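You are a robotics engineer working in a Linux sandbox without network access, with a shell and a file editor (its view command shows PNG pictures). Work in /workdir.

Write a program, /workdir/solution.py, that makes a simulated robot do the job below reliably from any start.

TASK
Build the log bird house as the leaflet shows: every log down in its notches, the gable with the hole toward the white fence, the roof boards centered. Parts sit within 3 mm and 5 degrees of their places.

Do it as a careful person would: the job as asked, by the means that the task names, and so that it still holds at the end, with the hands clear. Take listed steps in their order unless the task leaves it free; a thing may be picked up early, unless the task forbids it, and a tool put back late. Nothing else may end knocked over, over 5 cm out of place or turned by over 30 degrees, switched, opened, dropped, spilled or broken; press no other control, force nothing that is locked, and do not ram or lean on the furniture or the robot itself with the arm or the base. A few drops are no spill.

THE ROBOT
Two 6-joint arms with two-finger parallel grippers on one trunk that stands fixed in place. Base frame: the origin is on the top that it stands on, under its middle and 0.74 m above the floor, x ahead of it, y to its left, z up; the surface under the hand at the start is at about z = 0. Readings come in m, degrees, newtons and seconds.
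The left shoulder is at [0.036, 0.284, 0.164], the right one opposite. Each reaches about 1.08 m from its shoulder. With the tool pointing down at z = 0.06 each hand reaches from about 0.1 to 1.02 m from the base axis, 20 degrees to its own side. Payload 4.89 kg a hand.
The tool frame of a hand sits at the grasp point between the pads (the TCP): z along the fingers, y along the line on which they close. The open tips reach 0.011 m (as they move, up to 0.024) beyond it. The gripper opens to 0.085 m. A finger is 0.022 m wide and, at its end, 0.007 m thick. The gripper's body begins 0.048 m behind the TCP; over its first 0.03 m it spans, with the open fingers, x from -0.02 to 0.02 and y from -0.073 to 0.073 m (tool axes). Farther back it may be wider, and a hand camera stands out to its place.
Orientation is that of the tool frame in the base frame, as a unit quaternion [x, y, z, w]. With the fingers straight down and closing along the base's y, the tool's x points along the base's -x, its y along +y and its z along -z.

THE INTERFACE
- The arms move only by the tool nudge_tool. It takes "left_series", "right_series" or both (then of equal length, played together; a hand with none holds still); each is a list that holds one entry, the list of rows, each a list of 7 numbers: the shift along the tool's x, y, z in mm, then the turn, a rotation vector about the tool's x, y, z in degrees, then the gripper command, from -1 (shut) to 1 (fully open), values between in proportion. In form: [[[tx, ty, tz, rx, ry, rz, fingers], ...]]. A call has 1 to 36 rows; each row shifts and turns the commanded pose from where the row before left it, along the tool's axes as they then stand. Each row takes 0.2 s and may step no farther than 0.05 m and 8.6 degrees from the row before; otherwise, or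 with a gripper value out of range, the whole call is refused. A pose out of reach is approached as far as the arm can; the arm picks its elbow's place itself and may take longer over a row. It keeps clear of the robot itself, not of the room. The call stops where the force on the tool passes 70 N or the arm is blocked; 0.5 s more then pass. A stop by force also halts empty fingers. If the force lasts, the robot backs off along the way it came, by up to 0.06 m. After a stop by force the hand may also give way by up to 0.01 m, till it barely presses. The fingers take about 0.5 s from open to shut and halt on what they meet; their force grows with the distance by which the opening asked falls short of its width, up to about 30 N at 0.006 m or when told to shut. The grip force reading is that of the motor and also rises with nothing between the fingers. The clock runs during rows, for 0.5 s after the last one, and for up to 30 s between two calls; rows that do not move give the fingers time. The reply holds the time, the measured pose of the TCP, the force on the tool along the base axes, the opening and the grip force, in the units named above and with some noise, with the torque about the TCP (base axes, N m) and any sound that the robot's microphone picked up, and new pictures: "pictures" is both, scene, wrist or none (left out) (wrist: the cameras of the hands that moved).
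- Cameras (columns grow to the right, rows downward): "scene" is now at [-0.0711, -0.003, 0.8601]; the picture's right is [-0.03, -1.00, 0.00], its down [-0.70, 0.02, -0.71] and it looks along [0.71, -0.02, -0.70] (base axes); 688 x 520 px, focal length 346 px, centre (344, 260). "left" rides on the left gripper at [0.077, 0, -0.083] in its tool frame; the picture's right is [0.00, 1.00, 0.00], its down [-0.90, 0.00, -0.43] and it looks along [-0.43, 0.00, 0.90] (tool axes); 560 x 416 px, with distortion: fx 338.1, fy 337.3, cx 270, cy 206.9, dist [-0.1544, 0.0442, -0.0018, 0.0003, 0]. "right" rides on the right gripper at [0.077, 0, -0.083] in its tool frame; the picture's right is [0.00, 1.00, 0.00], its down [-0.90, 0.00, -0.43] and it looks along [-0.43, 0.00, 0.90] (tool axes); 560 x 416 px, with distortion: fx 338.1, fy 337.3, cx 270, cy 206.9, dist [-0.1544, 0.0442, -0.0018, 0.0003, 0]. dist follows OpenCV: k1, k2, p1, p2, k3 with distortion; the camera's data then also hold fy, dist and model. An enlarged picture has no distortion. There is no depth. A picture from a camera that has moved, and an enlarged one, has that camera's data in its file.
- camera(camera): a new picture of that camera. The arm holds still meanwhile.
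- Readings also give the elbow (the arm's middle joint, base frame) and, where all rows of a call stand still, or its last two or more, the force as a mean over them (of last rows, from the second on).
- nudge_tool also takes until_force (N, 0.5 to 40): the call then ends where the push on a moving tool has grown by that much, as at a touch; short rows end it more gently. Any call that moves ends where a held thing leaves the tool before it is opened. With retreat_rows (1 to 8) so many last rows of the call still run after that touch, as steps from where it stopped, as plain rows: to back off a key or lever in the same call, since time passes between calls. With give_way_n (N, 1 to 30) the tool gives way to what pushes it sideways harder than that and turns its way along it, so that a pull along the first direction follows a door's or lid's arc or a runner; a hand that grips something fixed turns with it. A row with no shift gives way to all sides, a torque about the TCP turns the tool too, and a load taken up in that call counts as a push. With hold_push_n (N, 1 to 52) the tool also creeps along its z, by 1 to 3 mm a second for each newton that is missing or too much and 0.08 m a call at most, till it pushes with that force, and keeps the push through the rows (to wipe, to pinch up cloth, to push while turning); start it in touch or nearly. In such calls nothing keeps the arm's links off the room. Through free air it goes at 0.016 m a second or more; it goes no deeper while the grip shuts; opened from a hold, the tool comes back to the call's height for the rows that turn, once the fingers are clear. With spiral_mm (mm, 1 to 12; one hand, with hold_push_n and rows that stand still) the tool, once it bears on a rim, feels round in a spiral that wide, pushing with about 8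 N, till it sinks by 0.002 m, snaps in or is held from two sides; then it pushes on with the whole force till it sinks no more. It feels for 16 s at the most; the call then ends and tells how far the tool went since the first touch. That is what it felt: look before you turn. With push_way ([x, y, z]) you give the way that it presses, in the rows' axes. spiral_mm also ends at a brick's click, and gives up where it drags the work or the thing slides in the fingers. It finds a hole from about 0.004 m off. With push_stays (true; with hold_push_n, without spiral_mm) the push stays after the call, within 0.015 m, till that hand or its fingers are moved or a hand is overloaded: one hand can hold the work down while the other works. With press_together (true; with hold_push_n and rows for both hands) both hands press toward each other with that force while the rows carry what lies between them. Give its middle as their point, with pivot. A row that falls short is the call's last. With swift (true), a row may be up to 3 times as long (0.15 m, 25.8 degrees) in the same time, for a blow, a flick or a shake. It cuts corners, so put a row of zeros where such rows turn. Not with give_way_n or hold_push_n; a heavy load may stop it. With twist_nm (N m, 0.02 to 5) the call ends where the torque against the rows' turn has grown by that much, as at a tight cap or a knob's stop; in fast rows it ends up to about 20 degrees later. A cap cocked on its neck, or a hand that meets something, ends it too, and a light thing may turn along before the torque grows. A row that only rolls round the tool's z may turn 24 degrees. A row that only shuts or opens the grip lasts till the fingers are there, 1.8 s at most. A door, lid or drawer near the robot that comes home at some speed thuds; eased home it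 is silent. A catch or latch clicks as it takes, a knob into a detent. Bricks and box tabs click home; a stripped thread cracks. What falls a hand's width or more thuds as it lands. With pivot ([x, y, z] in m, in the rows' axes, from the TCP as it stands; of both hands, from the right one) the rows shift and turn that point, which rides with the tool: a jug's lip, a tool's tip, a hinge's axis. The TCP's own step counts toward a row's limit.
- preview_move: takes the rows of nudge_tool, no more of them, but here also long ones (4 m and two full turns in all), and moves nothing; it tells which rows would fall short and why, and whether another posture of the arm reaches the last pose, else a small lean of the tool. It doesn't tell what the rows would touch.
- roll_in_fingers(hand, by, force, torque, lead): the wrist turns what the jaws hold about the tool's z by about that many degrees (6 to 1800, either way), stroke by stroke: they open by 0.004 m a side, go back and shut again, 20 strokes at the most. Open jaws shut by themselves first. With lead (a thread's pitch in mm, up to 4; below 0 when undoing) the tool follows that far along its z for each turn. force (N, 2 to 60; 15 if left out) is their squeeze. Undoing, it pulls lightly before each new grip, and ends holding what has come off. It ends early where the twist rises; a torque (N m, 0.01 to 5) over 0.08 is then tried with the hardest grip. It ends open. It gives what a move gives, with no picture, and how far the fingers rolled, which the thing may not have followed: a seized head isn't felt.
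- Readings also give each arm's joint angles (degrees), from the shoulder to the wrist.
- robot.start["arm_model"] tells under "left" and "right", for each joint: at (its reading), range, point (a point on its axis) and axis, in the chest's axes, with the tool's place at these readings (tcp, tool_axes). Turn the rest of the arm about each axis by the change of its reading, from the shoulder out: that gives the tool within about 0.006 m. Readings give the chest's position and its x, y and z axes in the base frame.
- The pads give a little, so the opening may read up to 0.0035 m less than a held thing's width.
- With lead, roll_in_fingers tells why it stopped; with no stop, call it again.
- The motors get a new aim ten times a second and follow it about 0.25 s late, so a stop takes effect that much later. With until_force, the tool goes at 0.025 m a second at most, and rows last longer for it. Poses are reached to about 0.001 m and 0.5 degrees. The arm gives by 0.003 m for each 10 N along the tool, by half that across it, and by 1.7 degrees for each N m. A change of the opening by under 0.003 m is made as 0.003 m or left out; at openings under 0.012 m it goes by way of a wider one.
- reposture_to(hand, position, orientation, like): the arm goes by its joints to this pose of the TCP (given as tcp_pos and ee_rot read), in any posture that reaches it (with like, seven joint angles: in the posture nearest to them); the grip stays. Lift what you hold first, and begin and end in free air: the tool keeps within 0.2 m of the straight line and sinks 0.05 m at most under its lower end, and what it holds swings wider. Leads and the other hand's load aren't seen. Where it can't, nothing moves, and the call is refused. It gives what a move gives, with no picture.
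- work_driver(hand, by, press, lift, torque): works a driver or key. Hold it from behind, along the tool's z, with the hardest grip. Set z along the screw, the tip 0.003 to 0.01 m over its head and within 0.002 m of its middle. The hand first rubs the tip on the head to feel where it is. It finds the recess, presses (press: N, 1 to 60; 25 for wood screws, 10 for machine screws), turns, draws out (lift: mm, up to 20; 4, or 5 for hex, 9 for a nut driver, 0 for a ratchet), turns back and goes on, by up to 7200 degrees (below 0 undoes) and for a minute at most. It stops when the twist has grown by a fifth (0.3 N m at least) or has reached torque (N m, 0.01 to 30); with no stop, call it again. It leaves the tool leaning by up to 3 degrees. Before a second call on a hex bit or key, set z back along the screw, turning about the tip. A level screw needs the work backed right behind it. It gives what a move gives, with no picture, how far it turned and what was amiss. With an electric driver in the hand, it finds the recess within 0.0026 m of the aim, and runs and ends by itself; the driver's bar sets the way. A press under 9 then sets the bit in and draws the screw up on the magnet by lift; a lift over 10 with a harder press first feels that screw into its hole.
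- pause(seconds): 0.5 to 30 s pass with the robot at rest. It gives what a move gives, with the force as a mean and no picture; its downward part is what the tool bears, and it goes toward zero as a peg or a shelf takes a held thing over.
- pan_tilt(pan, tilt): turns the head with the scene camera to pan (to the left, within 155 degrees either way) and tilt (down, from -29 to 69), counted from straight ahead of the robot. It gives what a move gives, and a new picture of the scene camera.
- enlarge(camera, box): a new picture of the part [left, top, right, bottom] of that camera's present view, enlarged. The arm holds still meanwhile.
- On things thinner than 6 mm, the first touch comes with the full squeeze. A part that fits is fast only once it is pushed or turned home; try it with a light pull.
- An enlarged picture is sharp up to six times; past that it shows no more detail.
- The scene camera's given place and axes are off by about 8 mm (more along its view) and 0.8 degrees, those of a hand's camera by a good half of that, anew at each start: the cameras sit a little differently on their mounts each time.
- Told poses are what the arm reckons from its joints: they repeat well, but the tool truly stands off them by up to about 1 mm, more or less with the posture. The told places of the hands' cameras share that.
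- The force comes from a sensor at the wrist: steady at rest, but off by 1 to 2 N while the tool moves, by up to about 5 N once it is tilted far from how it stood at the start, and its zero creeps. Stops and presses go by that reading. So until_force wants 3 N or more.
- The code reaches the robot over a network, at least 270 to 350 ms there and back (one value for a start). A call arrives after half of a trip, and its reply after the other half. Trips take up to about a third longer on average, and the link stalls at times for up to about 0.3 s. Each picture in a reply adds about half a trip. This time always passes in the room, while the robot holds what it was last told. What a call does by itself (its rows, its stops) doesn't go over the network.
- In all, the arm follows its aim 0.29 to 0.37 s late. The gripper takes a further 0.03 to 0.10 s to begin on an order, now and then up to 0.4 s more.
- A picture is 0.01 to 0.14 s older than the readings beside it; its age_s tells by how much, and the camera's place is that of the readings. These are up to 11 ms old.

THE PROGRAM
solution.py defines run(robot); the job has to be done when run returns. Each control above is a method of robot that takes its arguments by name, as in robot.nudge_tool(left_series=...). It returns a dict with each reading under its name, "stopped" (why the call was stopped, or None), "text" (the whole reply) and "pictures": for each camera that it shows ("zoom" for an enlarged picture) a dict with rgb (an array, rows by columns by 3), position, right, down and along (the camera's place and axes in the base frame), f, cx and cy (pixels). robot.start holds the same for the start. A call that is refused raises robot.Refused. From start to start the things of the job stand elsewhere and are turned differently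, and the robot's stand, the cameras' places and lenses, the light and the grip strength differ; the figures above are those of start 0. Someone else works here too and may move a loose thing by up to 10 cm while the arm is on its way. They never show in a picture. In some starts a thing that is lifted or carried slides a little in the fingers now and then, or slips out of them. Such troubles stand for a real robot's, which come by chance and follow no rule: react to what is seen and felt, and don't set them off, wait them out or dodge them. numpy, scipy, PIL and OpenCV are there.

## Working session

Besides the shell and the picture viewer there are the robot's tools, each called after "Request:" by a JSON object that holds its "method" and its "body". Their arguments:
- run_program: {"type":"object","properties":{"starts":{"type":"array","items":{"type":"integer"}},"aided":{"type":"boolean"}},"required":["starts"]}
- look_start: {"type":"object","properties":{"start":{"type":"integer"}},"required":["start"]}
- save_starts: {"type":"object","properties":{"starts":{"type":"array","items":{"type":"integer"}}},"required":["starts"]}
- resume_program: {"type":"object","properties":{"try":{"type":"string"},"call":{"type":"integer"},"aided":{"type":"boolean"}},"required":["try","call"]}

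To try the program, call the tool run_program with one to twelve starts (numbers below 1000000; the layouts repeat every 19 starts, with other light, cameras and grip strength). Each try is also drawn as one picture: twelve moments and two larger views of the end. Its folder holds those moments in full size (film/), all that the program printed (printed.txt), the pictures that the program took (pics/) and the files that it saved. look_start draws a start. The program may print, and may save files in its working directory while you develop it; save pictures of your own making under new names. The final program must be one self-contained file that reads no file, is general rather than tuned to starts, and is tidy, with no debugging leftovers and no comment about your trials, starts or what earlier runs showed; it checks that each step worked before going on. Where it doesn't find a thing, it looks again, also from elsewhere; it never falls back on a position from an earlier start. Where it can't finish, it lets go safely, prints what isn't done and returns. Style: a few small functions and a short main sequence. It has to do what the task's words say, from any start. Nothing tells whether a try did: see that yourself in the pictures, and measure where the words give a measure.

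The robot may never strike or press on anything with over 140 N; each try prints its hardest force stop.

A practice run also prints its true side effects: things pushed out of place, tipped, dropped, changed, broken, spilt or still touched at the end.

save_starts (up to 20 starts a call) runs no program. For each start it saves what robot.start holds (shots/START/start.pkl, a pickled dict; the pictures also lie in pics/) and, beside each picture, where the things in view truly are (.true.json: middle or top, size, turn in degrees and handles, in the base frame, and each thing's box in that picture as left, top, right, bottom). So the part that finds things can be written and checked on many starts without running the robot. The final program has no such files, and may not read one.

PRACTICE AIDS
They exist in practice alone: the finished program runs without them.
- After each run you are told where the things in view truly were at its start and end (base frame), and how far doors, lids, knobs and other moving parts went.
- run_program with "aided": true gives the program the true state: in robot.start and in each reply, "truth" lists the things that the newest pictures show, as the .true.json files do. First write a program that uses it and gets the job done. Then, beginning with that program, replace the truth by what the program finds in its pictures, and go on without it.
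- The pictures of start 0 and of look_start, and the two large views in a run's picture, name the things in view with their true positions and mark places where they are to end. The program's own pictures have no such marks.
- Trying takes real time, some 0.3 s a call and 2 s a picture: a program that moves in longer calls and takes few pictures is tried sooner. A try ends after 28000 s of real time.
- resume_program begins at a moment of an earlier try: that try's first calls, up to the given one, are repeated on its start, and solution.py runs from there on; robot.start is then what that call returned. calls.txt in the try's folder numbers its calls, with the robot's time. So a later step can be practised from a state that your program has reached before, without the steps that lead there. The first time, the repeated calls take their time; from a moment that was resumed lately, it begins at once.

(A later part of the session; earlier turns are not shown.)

```bash
cd /workdir; ls; ls src dev; wc -l src/*; cat src/f_find.py
```

```text
dev
pics
runs
shots
solution.py
src
start0
v
dev:
acc.py
acc2.py
acc3.py
base0.py
boards.pkl
boards.py
build.py
calls.py
card.py
card2.py
cards.pkl
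chk.py
drops.py
dry.py
dryall.sh
ed.py
far.py
feas.py
feas2.py
feas3.py
feas4.py
feas5.py
feas6.py
final_v11.py
final_v12.py
flib.py
hits.py
hook.py
idx.py
jams.py
kin0.py
leant.py
lib.py
lift0.py
lp.py
main0.py
main1.py
maps.py
miss.py
mn.py
mounts0.pkl
names.py
one.py
pp.py
probe.py
prof.py
rec.py
replay.py
resume.py
roof.py
roof2.py
show.sh
src_v1
src_v10
src_v11
src_v12
src_v2
src_v3
src_v4
src_v5
src_v6
src_v7
src_v8
src_v9
survey0.py
svy.py
t1.py
t2.py
t3.py
t_acc.py
t_acc2.py
t_acc3.py
t_bias.py
t_bias2.py
t_cal.py
t_cal2.py
t_cal3.py
t_dim.py
t_dim2.py
t_edge.py
t_find.py
t_g.py
t_hold.py
t_hold2.py
t_hold3.py
t_loose.py
t_ring.py
t_ring2.py
t_same.py
t_stand.py
t_stand2.py
t_stand3.py
t_stray.py
truth.py
tt.py
unused.py
view.py
why.py

src:
a_geometry.py
b_vision.py
c_robot.py
d_arm.py
e_plan.py
f_find.py
g_bench.py
h_choose.py
i_work.py
j_main.py
  223 src/a_geometry.py
  171 src/b_vision.py
  157 src/c_robot.py
  117 src/d_arm.py
  154 src/e_plan.py
  208 src/f_find.py
  313 src/g_bench.py
  176 src/h_choose.py
  239 src/i_work.py
   68 src/j_main.py
 1826 total


# ---------------------------------------------------------------- finding things on the table

CELL = 3 * MM
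CELLS = np.stack(np.meshgrid(np.arange(0.38, 1.12, CELL), np.arange(-0.85, 0.85, CELL), [0], indexing='ij'), -1)[:, :, 0]


def tints(rgb):
    """How surely colours are those of bare wood and of green paint, from -1 to 1."""
    r, g, b = np.moveaxis(np.log(rgb + 8), -1, 0)
    return {'wood': ((r - b - 0.02) / 0.12).clip(-1, 1), 'green': ((g - (r + b) / 2 - 0.15) / 0.08).clip(-1, 1)}


def table_maps(views, known, height):
    """The tints at a height above the table, seen from above; zero where no view shows it."""
    points = CELLS + UP * height
    known = [(shape.crate, pose) for shape, pose in known]
    maps, count = {'wood': 0, 'green': 0}, 1e-6
    for view in views:
        seen = view.shows(points, known)
        count = count + seen
        for name, tint in tints(view.colours(view.project(points))).items():
            maps[name] = maps[name] + tint * seen
    return {name: (total / count).astype(np.float32) for name, total in maps.items()}


def rectangles(tint, length, width):
    """Poses on the table where a rectangle of that size stands out from a map, the clearest first."""
    reach = int(np.hypot(length, width) / 2 / CELL) + 4
    around = np.stack(np.meshgrid(*[np.arange(-reach, reach + 1) * CELL] * 2, [0], indexing='ij'), -1)[:, :, 0]
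    yaws, scores = np.arange(-90, 90, 4), []
    for yaw in yaws:
        x, y, _ = np.moveaxis(abs(apply(turn('z', -yaw), around)), -1, 0)
        inside = (x < length / 2) & (y < width / 2 - 2 * MM)
        flanks = (x < length / 2) & (abs(y - width / 2 - 6 * MM) < 3.5 * MM)
        scores.append(cv2.filter2D(tint, -1, 0.6 * inside / inside.sum() - 0.4 * flanks / flanks.sum()))
    best, yaw = np.max(scores, 0), yaws[np.argmax(scores, 0)]
    while best.max() > 0.4:
        cell = np.unravel_index(best.argmax(), best.shape)
        pose = shift(*CELLS[cell]) @ turn('z', yaw[cell])
        yield pose
        x, y, _ = np.moveaxis(abs(apply(inv(pose), CELLS)), -1, 0)
        best[(x < 0.6 * length) & (y < 0.7 * width)] = 0


def views_showing(views, pose, count, others=()):
    """The few views that show the most of what lies around a pose, from nearest."""
    points = apply(pose, block((-70, 0, 70), (-10, 10), (25,)))
    worth = [view.shows(points, others).sum() / np.linalg.norm(view.pose[:3, 3] - pose[:3, 3]) for view in views]
    return [views[i] for i in np.argsort(worth)[::-1][:count] if worth[i] > 0]


def find_floor(views):
    """The floor's frame, as well as cameras that aren't set yet tell it."""
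    for middle in itertools.islice(rectangles(table_maps(views, [], 20 * MM)['wood'], 0.235, 0.18), 3):
        near = views_showing(views, middle, 3)
        frames = [middle @ turn('z', yaw) @ shift(-17.5 * MM) for yaw in (0, 180)]
        fits = max(([Fit([view], FLOOR, frame, (20, 20, 8, 1, 1, 4)) for view in near] for frame in frames),
                   key=lambda fits: sum(fit.support for fit in fits))
        best = max(fits, key=lambda fit: fit.support)
        if best.match > 0.5:
            return level(best.pose)
    return None


def find_stand(views, x, yaw):
    """The pose of a leaflet stand that stands about x ahead; None if no view shows one clearly."""
    guesses = [shift(x, y) @ turn('z', yaw + off) for y in np.arange(-0.24, 0.25, 0.06) for off in (-8, 0, 8)]
    fits = [Fit([view], STAND, guess, (35, 35, 4, 0.5, 0.5, 5)) for guess in guesses for view in views]
    best = sorted(fits, key=lambda fit: -fit.support)[:4]
    pose = max((Fit(views, STAND, level(fit.pose), (12, 12, 2, 0.3, 0.3, 2)) for fit in best), key=lambda fit: fit.support).pose
    return level(pose) if any(Fit([view], STAND, pose, (12, 12, 6, 1, 1, 2)).match > 0.62 for view in views) else None


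def find_rail(views):
    fits = [Fit(views, RAIL_TOP, shift(0, y), (0.1, 30, 5, 0.5, 0.3, 0.5)) for y in np.arange(-0.8, -0.5, 0.05)]
    return max(fits, key=lambda fit: fit.support)


def stands_out(fit, tint):
    """Whether a fitted outline has the tint within it, and less of it around."""
    inside, outside = (np.concatenate([tints(o.view.colours(o.pixels[None] + o.normals * step))[tint][0] for o in fit.outlines
                                       if len(o.points)]).mean() for step in (-4, 4))
    return inside > 0.4 and inside - outside > 0.4


def fit_part(views, kind, guess, spread, others):
    """The fit of a part. A round one may be rolled, which the fit's pose leaves out."""
    fits = []
    for roll in kind.rolls:
        fits.append(Fit(views, [(kind.shape, turn('x', roll))], guess, spread, others))
        if fits[-1].match > 0.75:
            break
    return max(fits, key=lambda fit: fit.support)


def identify(views, spot, tint, known):
    """The part that explains a bar at a spot best, and its fit."""
    near, fits = views_showing(views, spot, 3, known), []
    for kind in (kind for kind in KINDS if kind.tint == tint):
        for rest in kind.rests:
            guess, spread = spot @ shift(0, -11 * MM * rest[1, 2]) @ rest, np.abs(rest[:3, :3].T) @ [(22, 0.5), (7, 0.5), (2, 4)]
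            fits.append((fit_part(near, kind, guess, spread.T.ravel(), known), kind))
    fit, kind = max(fits, key=lambda option: option[0].support)
    return Part(kind, kind.lying(fit.pose), fit.match), fit


def find_parts(views, known):
    """What looks like parts on the table in the views, apart from the known bodies; the clearest first."""
    found, maps = [], table_maps(views, known, 12 * MM)
    for tint, width in (('wood', 0.022), ('green', 0.038)):
        for spot in itertools.islice(rectangles(maps[tint], 0.16, width), 30):
            part, fit = identify(views, spot, tint, known)
            if fit.match > 0.45 and stands_out(fit, tint) and not part.runs_into(known):
                found.append((fit.support, part))
    return [part for _, part in sorted(found, key=lambda pair: -pair[0])]


def find_again(views, part, others):
    """A part's pose as the views have it, or as it was noted if they don't show that place; None if it is gone."""
    spread = (8, 4, 2, 2, 1.5, 2) if part.perched else (22, 6, 0.5, 0.2, 0.1, 3)
    fit = fit_part(views, part.kind, part.pose, spread, others)
    if len(views) == 1: print('    match %.2f' % fit.match, untwist(inv(part.pose) @ fit.pose) / STEP_UNITS); note('take', views[0], [fit])  #D
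    if not fit.outlines:
        return part.pose
    return fit.pose if fit.match > 0.42 and (part.perched or stands_out(fit, part.kind.tint)) else None


def ring_contrast(view, gable):
    """How clearly a view shows the rim of a hole on a gable's face."""
    face = np.sign(apply(inv(gable), view.pose[:3, 3])[1])
    around = np.linspace(0, 2 * np.pi, 24, endpoint=False)
    rings = np.array([[(r * np.cos(a), 10 * face, 27.6 + r * np.sin(a)) for a in around] for r in (9, 15)]) * MM
    inner, outer = np.log(view.colours(view.project(apply(gable, rings))) + 15)
    return np.median(np.linalg.norm(inner - outer, axis=1))


# ---------------------------------------------------------------- finding a part that has fallen onto other things

def resting_poses(kind, spot, known):
    """Batches of the poses in which a part can come to rest around a spot, on the table or on the known bodies."""
    step, reach, margin = 4 * MM, 40, 25
    offsets, count = np.arange(-reach - margin, reach + margin) * step, 2 * reach
    cells = np.stack(np.meshgrid(spot[0] + offsets, spot[1] + offsets, [0], indexing='ij'), -1)[:, :, 0]
    heights = 1000 * np.max([shape.cover(apply(inv(pose), cells), apply(inv(pose), 1000 * UP)) for shape, pose in known], 0)
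    points = kind.shape.edges[:, 0]
    centred = shift(*-points.mean(0))
    points = points[np.unique((points / (8 * MM)).round(), axis=0, return_index=True)[1]]
    pitches, rolls = range(-55, 56, 5), [0] if kind.is_round else range(-48, 49, 12)
    for rest in (shift(*-rest[:3, 3]) @ rest @ centred for rest in kind.rests):
        underside = points[apply(rest, points)[:, 2] < 0]
        tilts = np.array([turn('y', pitch) @ turn('x', roll) @ rest for pitch in pitches for roll in rolls])
        for turns in (turn('z', yaw) @ tilts for yaw in range(0, 180, 4)):
            lifts = np.zeros((len(turns), count, count), np.float32)
            for lift, under in zip(lifts, apply_each(turns, underside)):
                for (i, j), z in zip((under[:, :2] / step + margin + 0.5).astype(int).tolist(), under[:, 2].tolist()):
                    np.maximum(lift, heights[i:i + count, j:j + count] - z, out=lift)
            lowest = minimum_filter(lifts.reshape(len(pitches), len(rolls), -1), (3, 3, 1)).reshape(lifts.shape)
            k, i, j = np.nonzero(lifts == lowest)
            poses = turns[k]
            poses[:, :3, 3] += cells[i + margin, j + margin] + np.outer(lifts[k, i, j], UP)
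            yield rest, poses


def edge_cells(view, points, ends):
    """The direction (one of eight), row and column of short edges in a picture."""
    across, down = np.moveaxis(view.project(ends) - view.project(points), -1, 0)
    return (np.arctan2(down, across) * 8 / np.pi).round().astype(int) % 8, *view.cells(points)


def new_edges(view, known):
    """For each of eight directions, how clearly a picture shows edges that aren't those of the known bodies."""
    down, across = np.gradient(view.rgb @ TONES, axis=(0, 1))
    contrast = np.array([np.linalg.norm(down * np.cos(a) - across * np.sin(a), axis=-1) for a in np.arange(8) * np.pi / 8])
    contrast = (contrast - np.roll(contrast, 4, 0)).clip(0) / (cv2.blur(view.rgb.mean(-1), (7, 7)) + 25)
    edges, old = edges_of(known), np.zeros(contrast.shape, bool)
    edges = edges[view.shows(edges[:, 0], known)]
    old[edge_cells(view, edges[:, 0], edges[:, 0] + edges[:, 1] * MM)] = True
    contrast[maximum_filter(old, (3, 5, 5), mode='wrap')] = 0
    return maximum_filter(contrast / (contrast + 2 * FAINT), (1, 5, 5))


def stray_guesses(views, kind, spot, known):
    """The resting poses that lay a part's upper edges on the most new edges, the best first."""
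    maps, tinted, scored = [new_edges(view, known) for view in views], [tints(view.rgb)[kind.tint] for view in views], []
    for rest, poses in resting_poses(kind, spot, known):
        tint = np.mean([picture[view.cells(apply_each(poses, kind.spine[::2]))] for view, picture in zip(views, tinted)], (0, 2))
        poses, upward = poses[tint > 0.5], kind.shape.edges[:, 2:] @ rest[2, :3]
        rim = kind.shape.edges[(upward.max(1) > 0.1) & (upward.min(1) < 0.1)][::5]
        points, ends = apply_each(poses, rim[:, 0]), apply_each(poses, rim[:, 0] + rim[:, 1] * MM)
        scored.append((sum(edges[edge_cells(view, points, ends)].mean(1) for view, edges in zip(views, maps)), poses))
    scores, poses = (np.concatenate(column) for column in zip(*scored))
    while scores.max(initial=0) > 0:
        best = poses[scores.argmax()]
        print('      guess %.2f' % (scores.max() / len(views)), untwist(best) / STEP_UNITS)  #D
        yield best
        scores[(np.linalg.norm(poses[:, :3, 3] - best[:3, 3], axis=1) < 0.012) & (abs(poses[:, :3, 0] @ best[:3, 0]) > 0.99)] = 0


def find_stray(views, kind, spot, known):
    """The best fit of a part that lies anyhow around a spot; None if nothing there has its colour."""
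    guesses = itertools.islice(stray_guesses(views, kind, spot, known), 12)
    fits = [fit_part(views, kind, guess, (10, 5, 5, 8, 4, 4), known) for guess in guesses]
    print('      fits', [(round(max(fit.support, -999)), round(float(fit.match), 2)) for fit in fits])  #D
    middle = kind.spine * (1, 0, 0) + kind.corners.mean(0)
    possible = [fit for fit in fits if sum(shape.holds(apply(inv(pose) @ fit.pose, middle)).sum() for shape, pose in known) < 2]
    return max(possible, key=lambda fit: fit.support, default=None)
```

```bash
cd /workdir; cat src/g_bench.py
```

```text
# ---------------------------------------------------------------- the bench: what stands where, and looking at it

LANES, PARKED = ((0.125, 0), (0.54, 180)), (0.125, 0.22)
LEAFLET_LANE = [(Shape([block((345, 540), (-450, 450), (0, 50))]), shift())]
SWEEPS = [np.array([(x, y * side, 0) for side in (1, -1) for x, y in spots]) for spots in (
    ((0.68, 0.14), (0.92, 0.12), (0.88, 0.42), (0.62, 0.42)), ((0.6, 0.05), (0.8, 0.27), (0.97, 0.25), (0.75, 0.55), (0.5, 0.5)))]
UNSEEN = [(Shape([block((350, 1200), (-700, 700), (0, 70))]), shift())]
AIMS = np.array([pointing(0, 0, 0, *angles) for angles in itertools.product(range(-180, 180, 30), range(-45, 46, 15), range(-45, 46, 15))])


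class Bench:
    """The arms, and the things around them as they were last seen."""

    def __init__(self, robot):
        self.left, self.right = self.arms = [Arm(robot, side) for side in SIDES]
        self.floor, self.clearings = None, 0
        self.stands, self.homes, self.rail, self.loose, self.built = [], [], [], [], []

    def house(self, but=()):
        """The bodies of the floor and of what is built on it, in the floor's frame."""
        return FLOOR + [(place.kind.shape, place.pose) for place in self.built if place not in but]

    def bodies(self, but=(), stands=None):
        bodies = [body for stand in (self.stands if stands is None else stands) for body in moved(stand, STAND)]
        bodies += [] if self.floor is None else moved(self.floor, self.house(but))
        return bodies + [part.body for part in self.loose if part not in but]

    def open_places(self):
        return [place for step in STEPS for place in step if place not in self.built]

    def missing(self):
        return [kind for kind in KINDS if sum(part.kind is kind for part in self.loose) < sum(place.kind is kind for place in self.open_places())]

    def boxes(self, arm, but=(), extra=(), stands=None):
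        """All that an arm has to keep clear of: as it is now or, for a plan with these stands, with the other arm at rest."""
        other = self.other(arm)
        return boxes_of(TABLE + self.rail + self.bodies(but, stands) + list(extra)) + other.boxes(other.pose if stands is None else other.rest)

    def other(self, arm):
        return self.right if arm is self.left else self.left

    def travel(self, arm, goal, extra=()):
        if max(gap(arm.pose, goal) / np.array([MM, 0.3])) > 1:
            stops = arm.route(goal, self.boxes(arm, extra=extra))
            why = arm.follow(*stops) if stops else 'no free way'
            if why or gap(arm.measured, goal)[0] > 0.015:
                raise Trouble(f'the {arm.side} arm did not get through ({why})')

    def take_turn(self, arm):
        """Gets the other arm out of the way."""
        other = self.other(arm)
        self.travel(other, other.rest)

    def clear_hands(self):
        for arm in self.arms:
            self.travel(arm, arm.rest)

    def view_of(self, arm, point, distance, wish=None, toward=None, aside=0):
        """A list with a view of a point from about that far, if there is room: the tool turned as wished, or the sight toward."""
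        self.take_turn(arm)
        sight = (LENS @ turn('x', 10) @ turn('y', aside))[:3, 2]
        stretches = np.repeat([1, 1.2, 1.45, 1.8], len(AIMS))
        poses = np.tile(AIMS, (4, 1, 1))
        rays = poses[:, :3, :3] @ sight
        poses[:, :3, 3] = point - rays * (distance * stretches)[:, None] - poses[:, :3, :3] @ LENS[:3, 3]
        turns = Rotation.from_matrix(poses[:, :3, :3] @ (arm.pose if wish is None else wish)[:3, :3].T).magnitude()
        costs = (turns / ((150 if wish is None else 30) * DEG)) ** 2 + (np.log(stretches) / 0.2) ** 2
        if wish is None:
            costs += (np.arccos((rays @ unit(toward)).clip(-1, 1)) / (15 * DEG)) ** 2
        boxes = self.boxes(arm, extra=UNSEEN)
        for batch in np.array_split(np.argsort(costs), 12):
            for pose in poses[batch[arm.room(poses[batch], boxes) > 0.015][:4]]:
                if arm.route(pose, boxes):
                    self.travel(arm, pose, UNSEEN)
                    arm.asked = 0
                    view = arm.look()
                    view.screens += [(arm.part.kind.shape.crate, arm.pose @ arm.hold)] if arm.part else []
                    return [view]
        return []

    def view_from_above(self, spot, distance):
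        return self.view_of(self.nearer(spot), spot, distance, toward=-UP)

    def views_around(self, spot):
        ways = np.array([(-0.2, -0.35, -1), (0.4, 0, -1), (-0.2, 0.35, -1)])
        return [view for way in ways for view in self.view_of(self.nearer(spot - 0.3 * way), spot, 0.33, toward=way)]

    def high_views(self, x, y, z, yaw, tilt):
        """A view by each hand from a pose that is above anything on the table."""
        views = []
        for arm in self.arms:
            s, arm.asked = SIDES[arm.side], 0
            arm.follow(shift(z=max(0, z - arm.pose[2, 3])) @ arm.pose, pointing(x, y * s, z, yaw * s, tilt))
            views.append(arm.look())
            arm.follow(arm.rest)
        return views

    def find_stands(self):
        if self.stands:
            self.clear_hands()
        for pose in ((0.36, 0.23, 0.45, -90, -5), (0.42, 0.2, 0.52, -100, -12)):
            views = self.high_views(*pose)
            fits = [Fit(views, STAND, stand, (12, 12, 2, 0.3, 0.3, 3)) for stand in self.stands]
            print('stands', [(xyyaw(f.pose), round(f.match, 2)) for f in fits])  #D
            stands = [level(fit.pose) for fit in fits]
            if not fits or min(fit.match for fit in fits) < 0.45:
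                stands = [find_stand(views, x, yaw) for x, yaw in ((self.stands[0][0, 3] if fits else 0.075, 0), (0.555, 180))]
            if all(stand is not None for stand in stands):
                self.stands = stands
                return
        raise Trouble('the leaflet stands are not found')

    def find_floor(self):
        views = []
        for pose in ((0.68, 0.12, 0.38, 0, 5), (0.73, 0.2, 0.36, -90, 10), (0.6, 0.26, 0.42, 0, 0)):
            views += self.high_views(*pose)
            self.floor = find_floor(views)
            if self.floor is not None:
                return
        raise Trouble('the floor of the bird house is not found')

    def set_cameras(self):
        """Works out from views of the floor how each camera sits on its hand, and how the arms' reckonings differ."""
        wishes = ((0, 0, 0.42, 22), (60, 30, 0.33, -12), (120, 0, 0.27, 0), (0, -15, 0.42, -22), (-60, 30, 0.33, 12), (-120, 0, 0.27, 0))
        places = []
        for arm in self.arms:
            middle = apply(self.floor, np.array([0.0175, 0, 0.02]))
            views = [view for yaw, tilt, far, aside in wishes for view in self.view_of(arm, middle, far, pointing(0, 0, 0, yaw, tilt), aside=aside)]
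            arm.mount, self.floor = calibrate(views, self.floor)
            places.append(self.floor[:3, 3].copy())
            print(arm.side, 'mount', untwist(arm.mount) / np.repeat([MM, DEG], 3), xyyaw(self.floor))  #D
        if np.linalg.norm(places[0] - places[1]) > 6 * MM:
            raise Trouble('the two hands see the floor in different places')
        self.floor[:3, 3] = np.mean(places, 0)
        for arm, place in zip(self.arms, places):
            arm.offset = arm.offset + self.floor[:3, 3] - place

    def find_house(self):
        """Looks where the house stands now, as someone may have moved it. Returns the views."""
        views, fits = self.views_around(apply(self.floor, UP * 0.05)), []
        for x, y in itertools.product((0, -0.035, 0.035, -0.07, 0.07, -0.105, 0.105), repeat=2):
            fits.append(Fit(views, self.house(), level(self.floor) @ shift(x, y), (20, 20, 0.7, 0.15, 0.15, 5)))
            if fits[-1].match > 0.6:
                break
        fit = max(fits, key=lambda fit: fit.support)
        print('house again', len(views), len(fits), '%.2f' % fit.match, xyyaw(fit.pose))  #D
        if fit.match < 0.4:
            raise Trouble('the house is not found')
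        self.floor = level(fit.pose)
        return views

    def sits(self, views, place):
        """Whether the views show a place's part in it."""
        near, far = (Fit(views, [(place.kind.shape, shift())], self.floor @ place.pose, spread, self.bodies([place]))
                     for spread in ((1.2, 1.2, 0.4, 0.3, 0.2, 0.7), (8, 8, 8, 3, 6, 3)))
        fit = far if far.support > near.support + 8 * len(views) else near
        print('    seated %.2f' % fit.match, untwist(inv(self.floor @ place.pose) @ fit.pose) / STEP_UNITS, '%.0f %.0f' % (near.support, far.support))  #D
        note('seated', views[0], [fit])  #D
        return fit.match > 0.4 and place.holds(inv(self.floor) @ fit.pose)

    def review(self, views):
        """Checks that the parts that were put on last sit in their places."""
        topmost = list(itertools.takewhile(lambda place: place.kind is self.built[-1].kind, self.built[::-1]))
        shifted = [place for place in topmost if not self.sits(views, place)]
        self.built = [place for place in self.built if place not in shifted]
        if shifted:
            raise Trouble(f'the {shifted[0].name} does not sit in its place')

    def nearer(self, point):
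        return self.left if point[1] > 0 else self.right

    def find_loose(self, views, sure):
        """Notes the parts that lie on the table in the views; new ones have to match surely. Returns where some seem to cross."""
        if not self.rail:
            rail = find_rail(views)
            self.rail = moved(shift(0, rail.pose[1, 3]), RAIL) if rail.match > 0.4 else []
            print('rail', xyyaw(rail.pose), rail.match)  #D
        known, first = self.bodies(self.loose) + self.rail, len(views)

        def shown(part):
            return any(view.shows(part.spine + UP * 0.02, known).all() for view in views)

        def stays(old):
            return not shown(old) or find_again(views_showing(views, old.pose, 3, known), old, self.bodies([old])) is not None

        found = find_parts(views, known)
        for part in found:
            if not shown(part) and not any(map(part.might_be, self.loose)):
                views = views + self.view_from_above(part.pose[:3, 3], 0.35)
        found = find_parts(views, known) if len(views) > first else found
        parts, heaps = list(filter(stays, self.loose)), []
        for part in filter(shown, found):
            twin = next(filter(part.matches, self.loose), None)
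            others = [other for other in parts if other not in self.loose or not (other is twin or part.might_be(other))]
            if part.runs_into([other.body for other in others]):
                heaps += [] if any(map(part.might_be, parts)) or part.match < 0.55 else [part.pose[:3, 3]]
            elif twin or part.match > sure:
                parts = others + [part]
                if twin:
                    part.ring, part.penalty, part.tried = twin.ring, twin.penalty, twin.tried
        print('loose', len(views), ' | '.join('%s %s %.2f%s' % (p.kind.name[0], xyyaw(p.pose).round(), p.match, 'p' * p.perched + '=' * (p in self.loose) + '*' * (not any(map(p.matches, self.loose)))) for p in parts if shown(p)), 'gone', [xyyaw(p.pose).round() for p in self.loose if not any(map(p.matches, parts))], 'heaps', heaps)  #D
        self.loose = parts
        return heaps

    def note_stray(self, kind, fit):
        """Notes a part that has fallen right into its place, onto other things or onto the table."""
        filled = [place for place in self.open_places() if place.kind is kind and place.holds(inv(self.floor) @ fit.pose)]
        flat, perched = Part(kind, kind.lying(fit.pose), fit.match), Part(kind, fit.pose, fit.match, perched=True)
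        self.built += filled
        self.loose += [] if filled else [flat if abs(flat.spine - perched.spine).max() < 5 * MM else perched]

    def search(self, spot):
        """Notes what lies around a spot. Returns where parts seem to cross."""
        views = self.views_around(spot * (1, 1, 0) + UP * 0.03)
        heaps = self.find_loose(views, 0.7)
        for kind in self.missing():
            keep('stray', views, kind, spot, self)  #D
            fit = find_stray(views, kind, spot, self.bodies() + self.rail)
            print('stray', kind.name, spot, len(views), *([] if fit is None else ['%.2f' % fit.match, untwist(fit.pose) / STEP_UNITS]))  #D
            [note('stray', view, [fit]) for view in views if fit]  #D
            if fit and fit.match > 0.55:
                self.note_stray(kind, fit)
        return heaps

    def ring_of(self, gable):
        """How clearly a gable's face shows the rim of a hole."""
        middle = apply(gable.pose, np.array([0, 0, 0.03]))
        for arm in (self.nearer(middle), self.other(self.nearer(middle))):
            across = gable.pose[:3, 1] * np.sign(gable.pose[:3, 1] @ (middle - arm.rest[:3, 3]))
            for view in self.view_of(arm, middle, 0.22, toward=across - 0.9 * UP):
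                fit = Fit([view], [(GABLE, shift())], gable.pose, (6, 6, 1, 1, 0.5, 3), self.bodies([gable]))
                print('gable', xyyaw(fit.pose), fit.match, 'ring', ring_contrast(view, fit.pose))  #D
                if fit.match > 0.5:
                    return ring_contrast(view, fit.pose)
        raise Trouble('the face of a gable cannot be seen')

    def find_holes(self):
        gables = [part for part in self.loose if part.kind is GABLE_END]
        wanted = [place.hole for place in self.open_places() if place.kind is GABLE_END]
        for gable in gables if len(wanted) > 1 else ():
            gable.ring = gable.ring or self.ring_of(gable)
        for gable in gables if wanted else ():
            gable.hole = wanted[0] if len(wanted) == 1 else gable.ring > max([other.ring for other in gables if other is not gable] or [0.25])

    def take_stock(self, spots):
        """Searches the spots for loose parts and, while some are missing, the whole table: from above, then closely."""
        heaps = [heap for spot in spots for heap in self.search(spot)]
        for sweep in SWEEPS:
            if self.missing():
                heaps += self.find_loose([view for spot in sweep for view in self.view_from_above(spot, 0.45)], 0.45)
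        for spot in [*heaps[:3], self.floor[:3, 3], *SWEEPS[0]]:
            if self.missing():
                self.search(spot)
        self.find_holes()

    def lane(self, index, start, goal):
        """The poses through which a stand is carried: set straight, then sideways."""
        x, yaw = LANES[index]
        stops = [start, *(shift(x, end[1, 3]) @ turn('z', yaw) for end in (start, goal)), goal]
        return [pose for a, b in zip(stops, stops[1:]) for pose in between(a, b, 0.014)]

    def parkings(self):
        """Poses for the stands: as they stand, and as far to either side as there is room."""
        around = boxes_of(self.rail + self.bodies(stands=[]))

        def farthest(index, way):
            (x, yaw), stand = LANES[index], self.stands[index]
            goals = (shift(x, y) @ turn('z', yaw) for y in np.linspace(way * PARKED[index], 0, 9))
            return next((goal for goal in goals if shape_clearance(
                STAND[1][0], np.array(self.lane(index, stand, goal)), around).min() > 5 * MM), stand)

        return [self.stands] + [[farthest(0, way), farthest(1, way)] for way in (1, -1)]

    def carry_stand(self, index, goal):
        """Lifts a stand by the top edge of its card and sets it down at the goal."""
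        start, options = self.stands[index], []
        for arm, yaw in itertools.product(self.arms, (90, -90)):
            grasp, rooms = STAND[0][1] @ shift(1.5 * MM, 0, 0.3) @ turn('z', yaw) @ DOWN, []
            for stand in self.lane(index, start, goal)[::4] + [goal]:
                stands = [stand if i == index else other for i, other in enumerate(self.stands)]
                tools = np.array([stand @ grasp, stand @ grasp @ shift(z=-0.05)])
                rooms.append(arm_clearance(arm.side, tools, self.boxes(arm, stands=stands)).min())
            options.append((min(rooms), arm, grasp))
        print('stand options', np.array([o[0] for o in options]) * 1000)  #D
        room, arm, grasp = max((option for option in options if not option[1].part), key=lambda option: option[0])
        if room < 0:
            raise Trouble('a stand is out of reach')
        self.take_turn(arm)
        arm.asked = 0.04
        self.travel(arm, start @ grasp @ shift(z=-0.05))
        if not arm.follow(start @ grasp, pace=0.3, until_force=6):
            arm.grip(0)
            lift, lane = shift(z=0.012), self.lane(index, start, goal)
            if MM < arm.width < 6 * MM and not arm.play([lift @ stand @ grasp for stand in [start, start, *lane, goal]]):
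                arm.follow(goal @ grasp, pace=0.15)
                self.stands[index] = goal
        arm.grip(0.04)
        arm.follow(arm.pose @ shift(z=-0.05), pace=0.5)

    def park(self, goals):
        """Moves the stands; the far one makes way first, and the near one comes home first."""
        for _ in range(4):
            wrong = [i for i, goal in enumerate(goals) if max(gap(self.stands[i], goal) / np.array([0.015, 4])) > 1]
            if not wrong:
                return
            for index in wrong if goals is self.homes else wrong[::-1]:
                self.carry_stand(index, goals[index])
                if self.stands[index] is not goals[index]:
                    break
            self.find_stands()
        raise Trouble('the stands do not go where they should')
```

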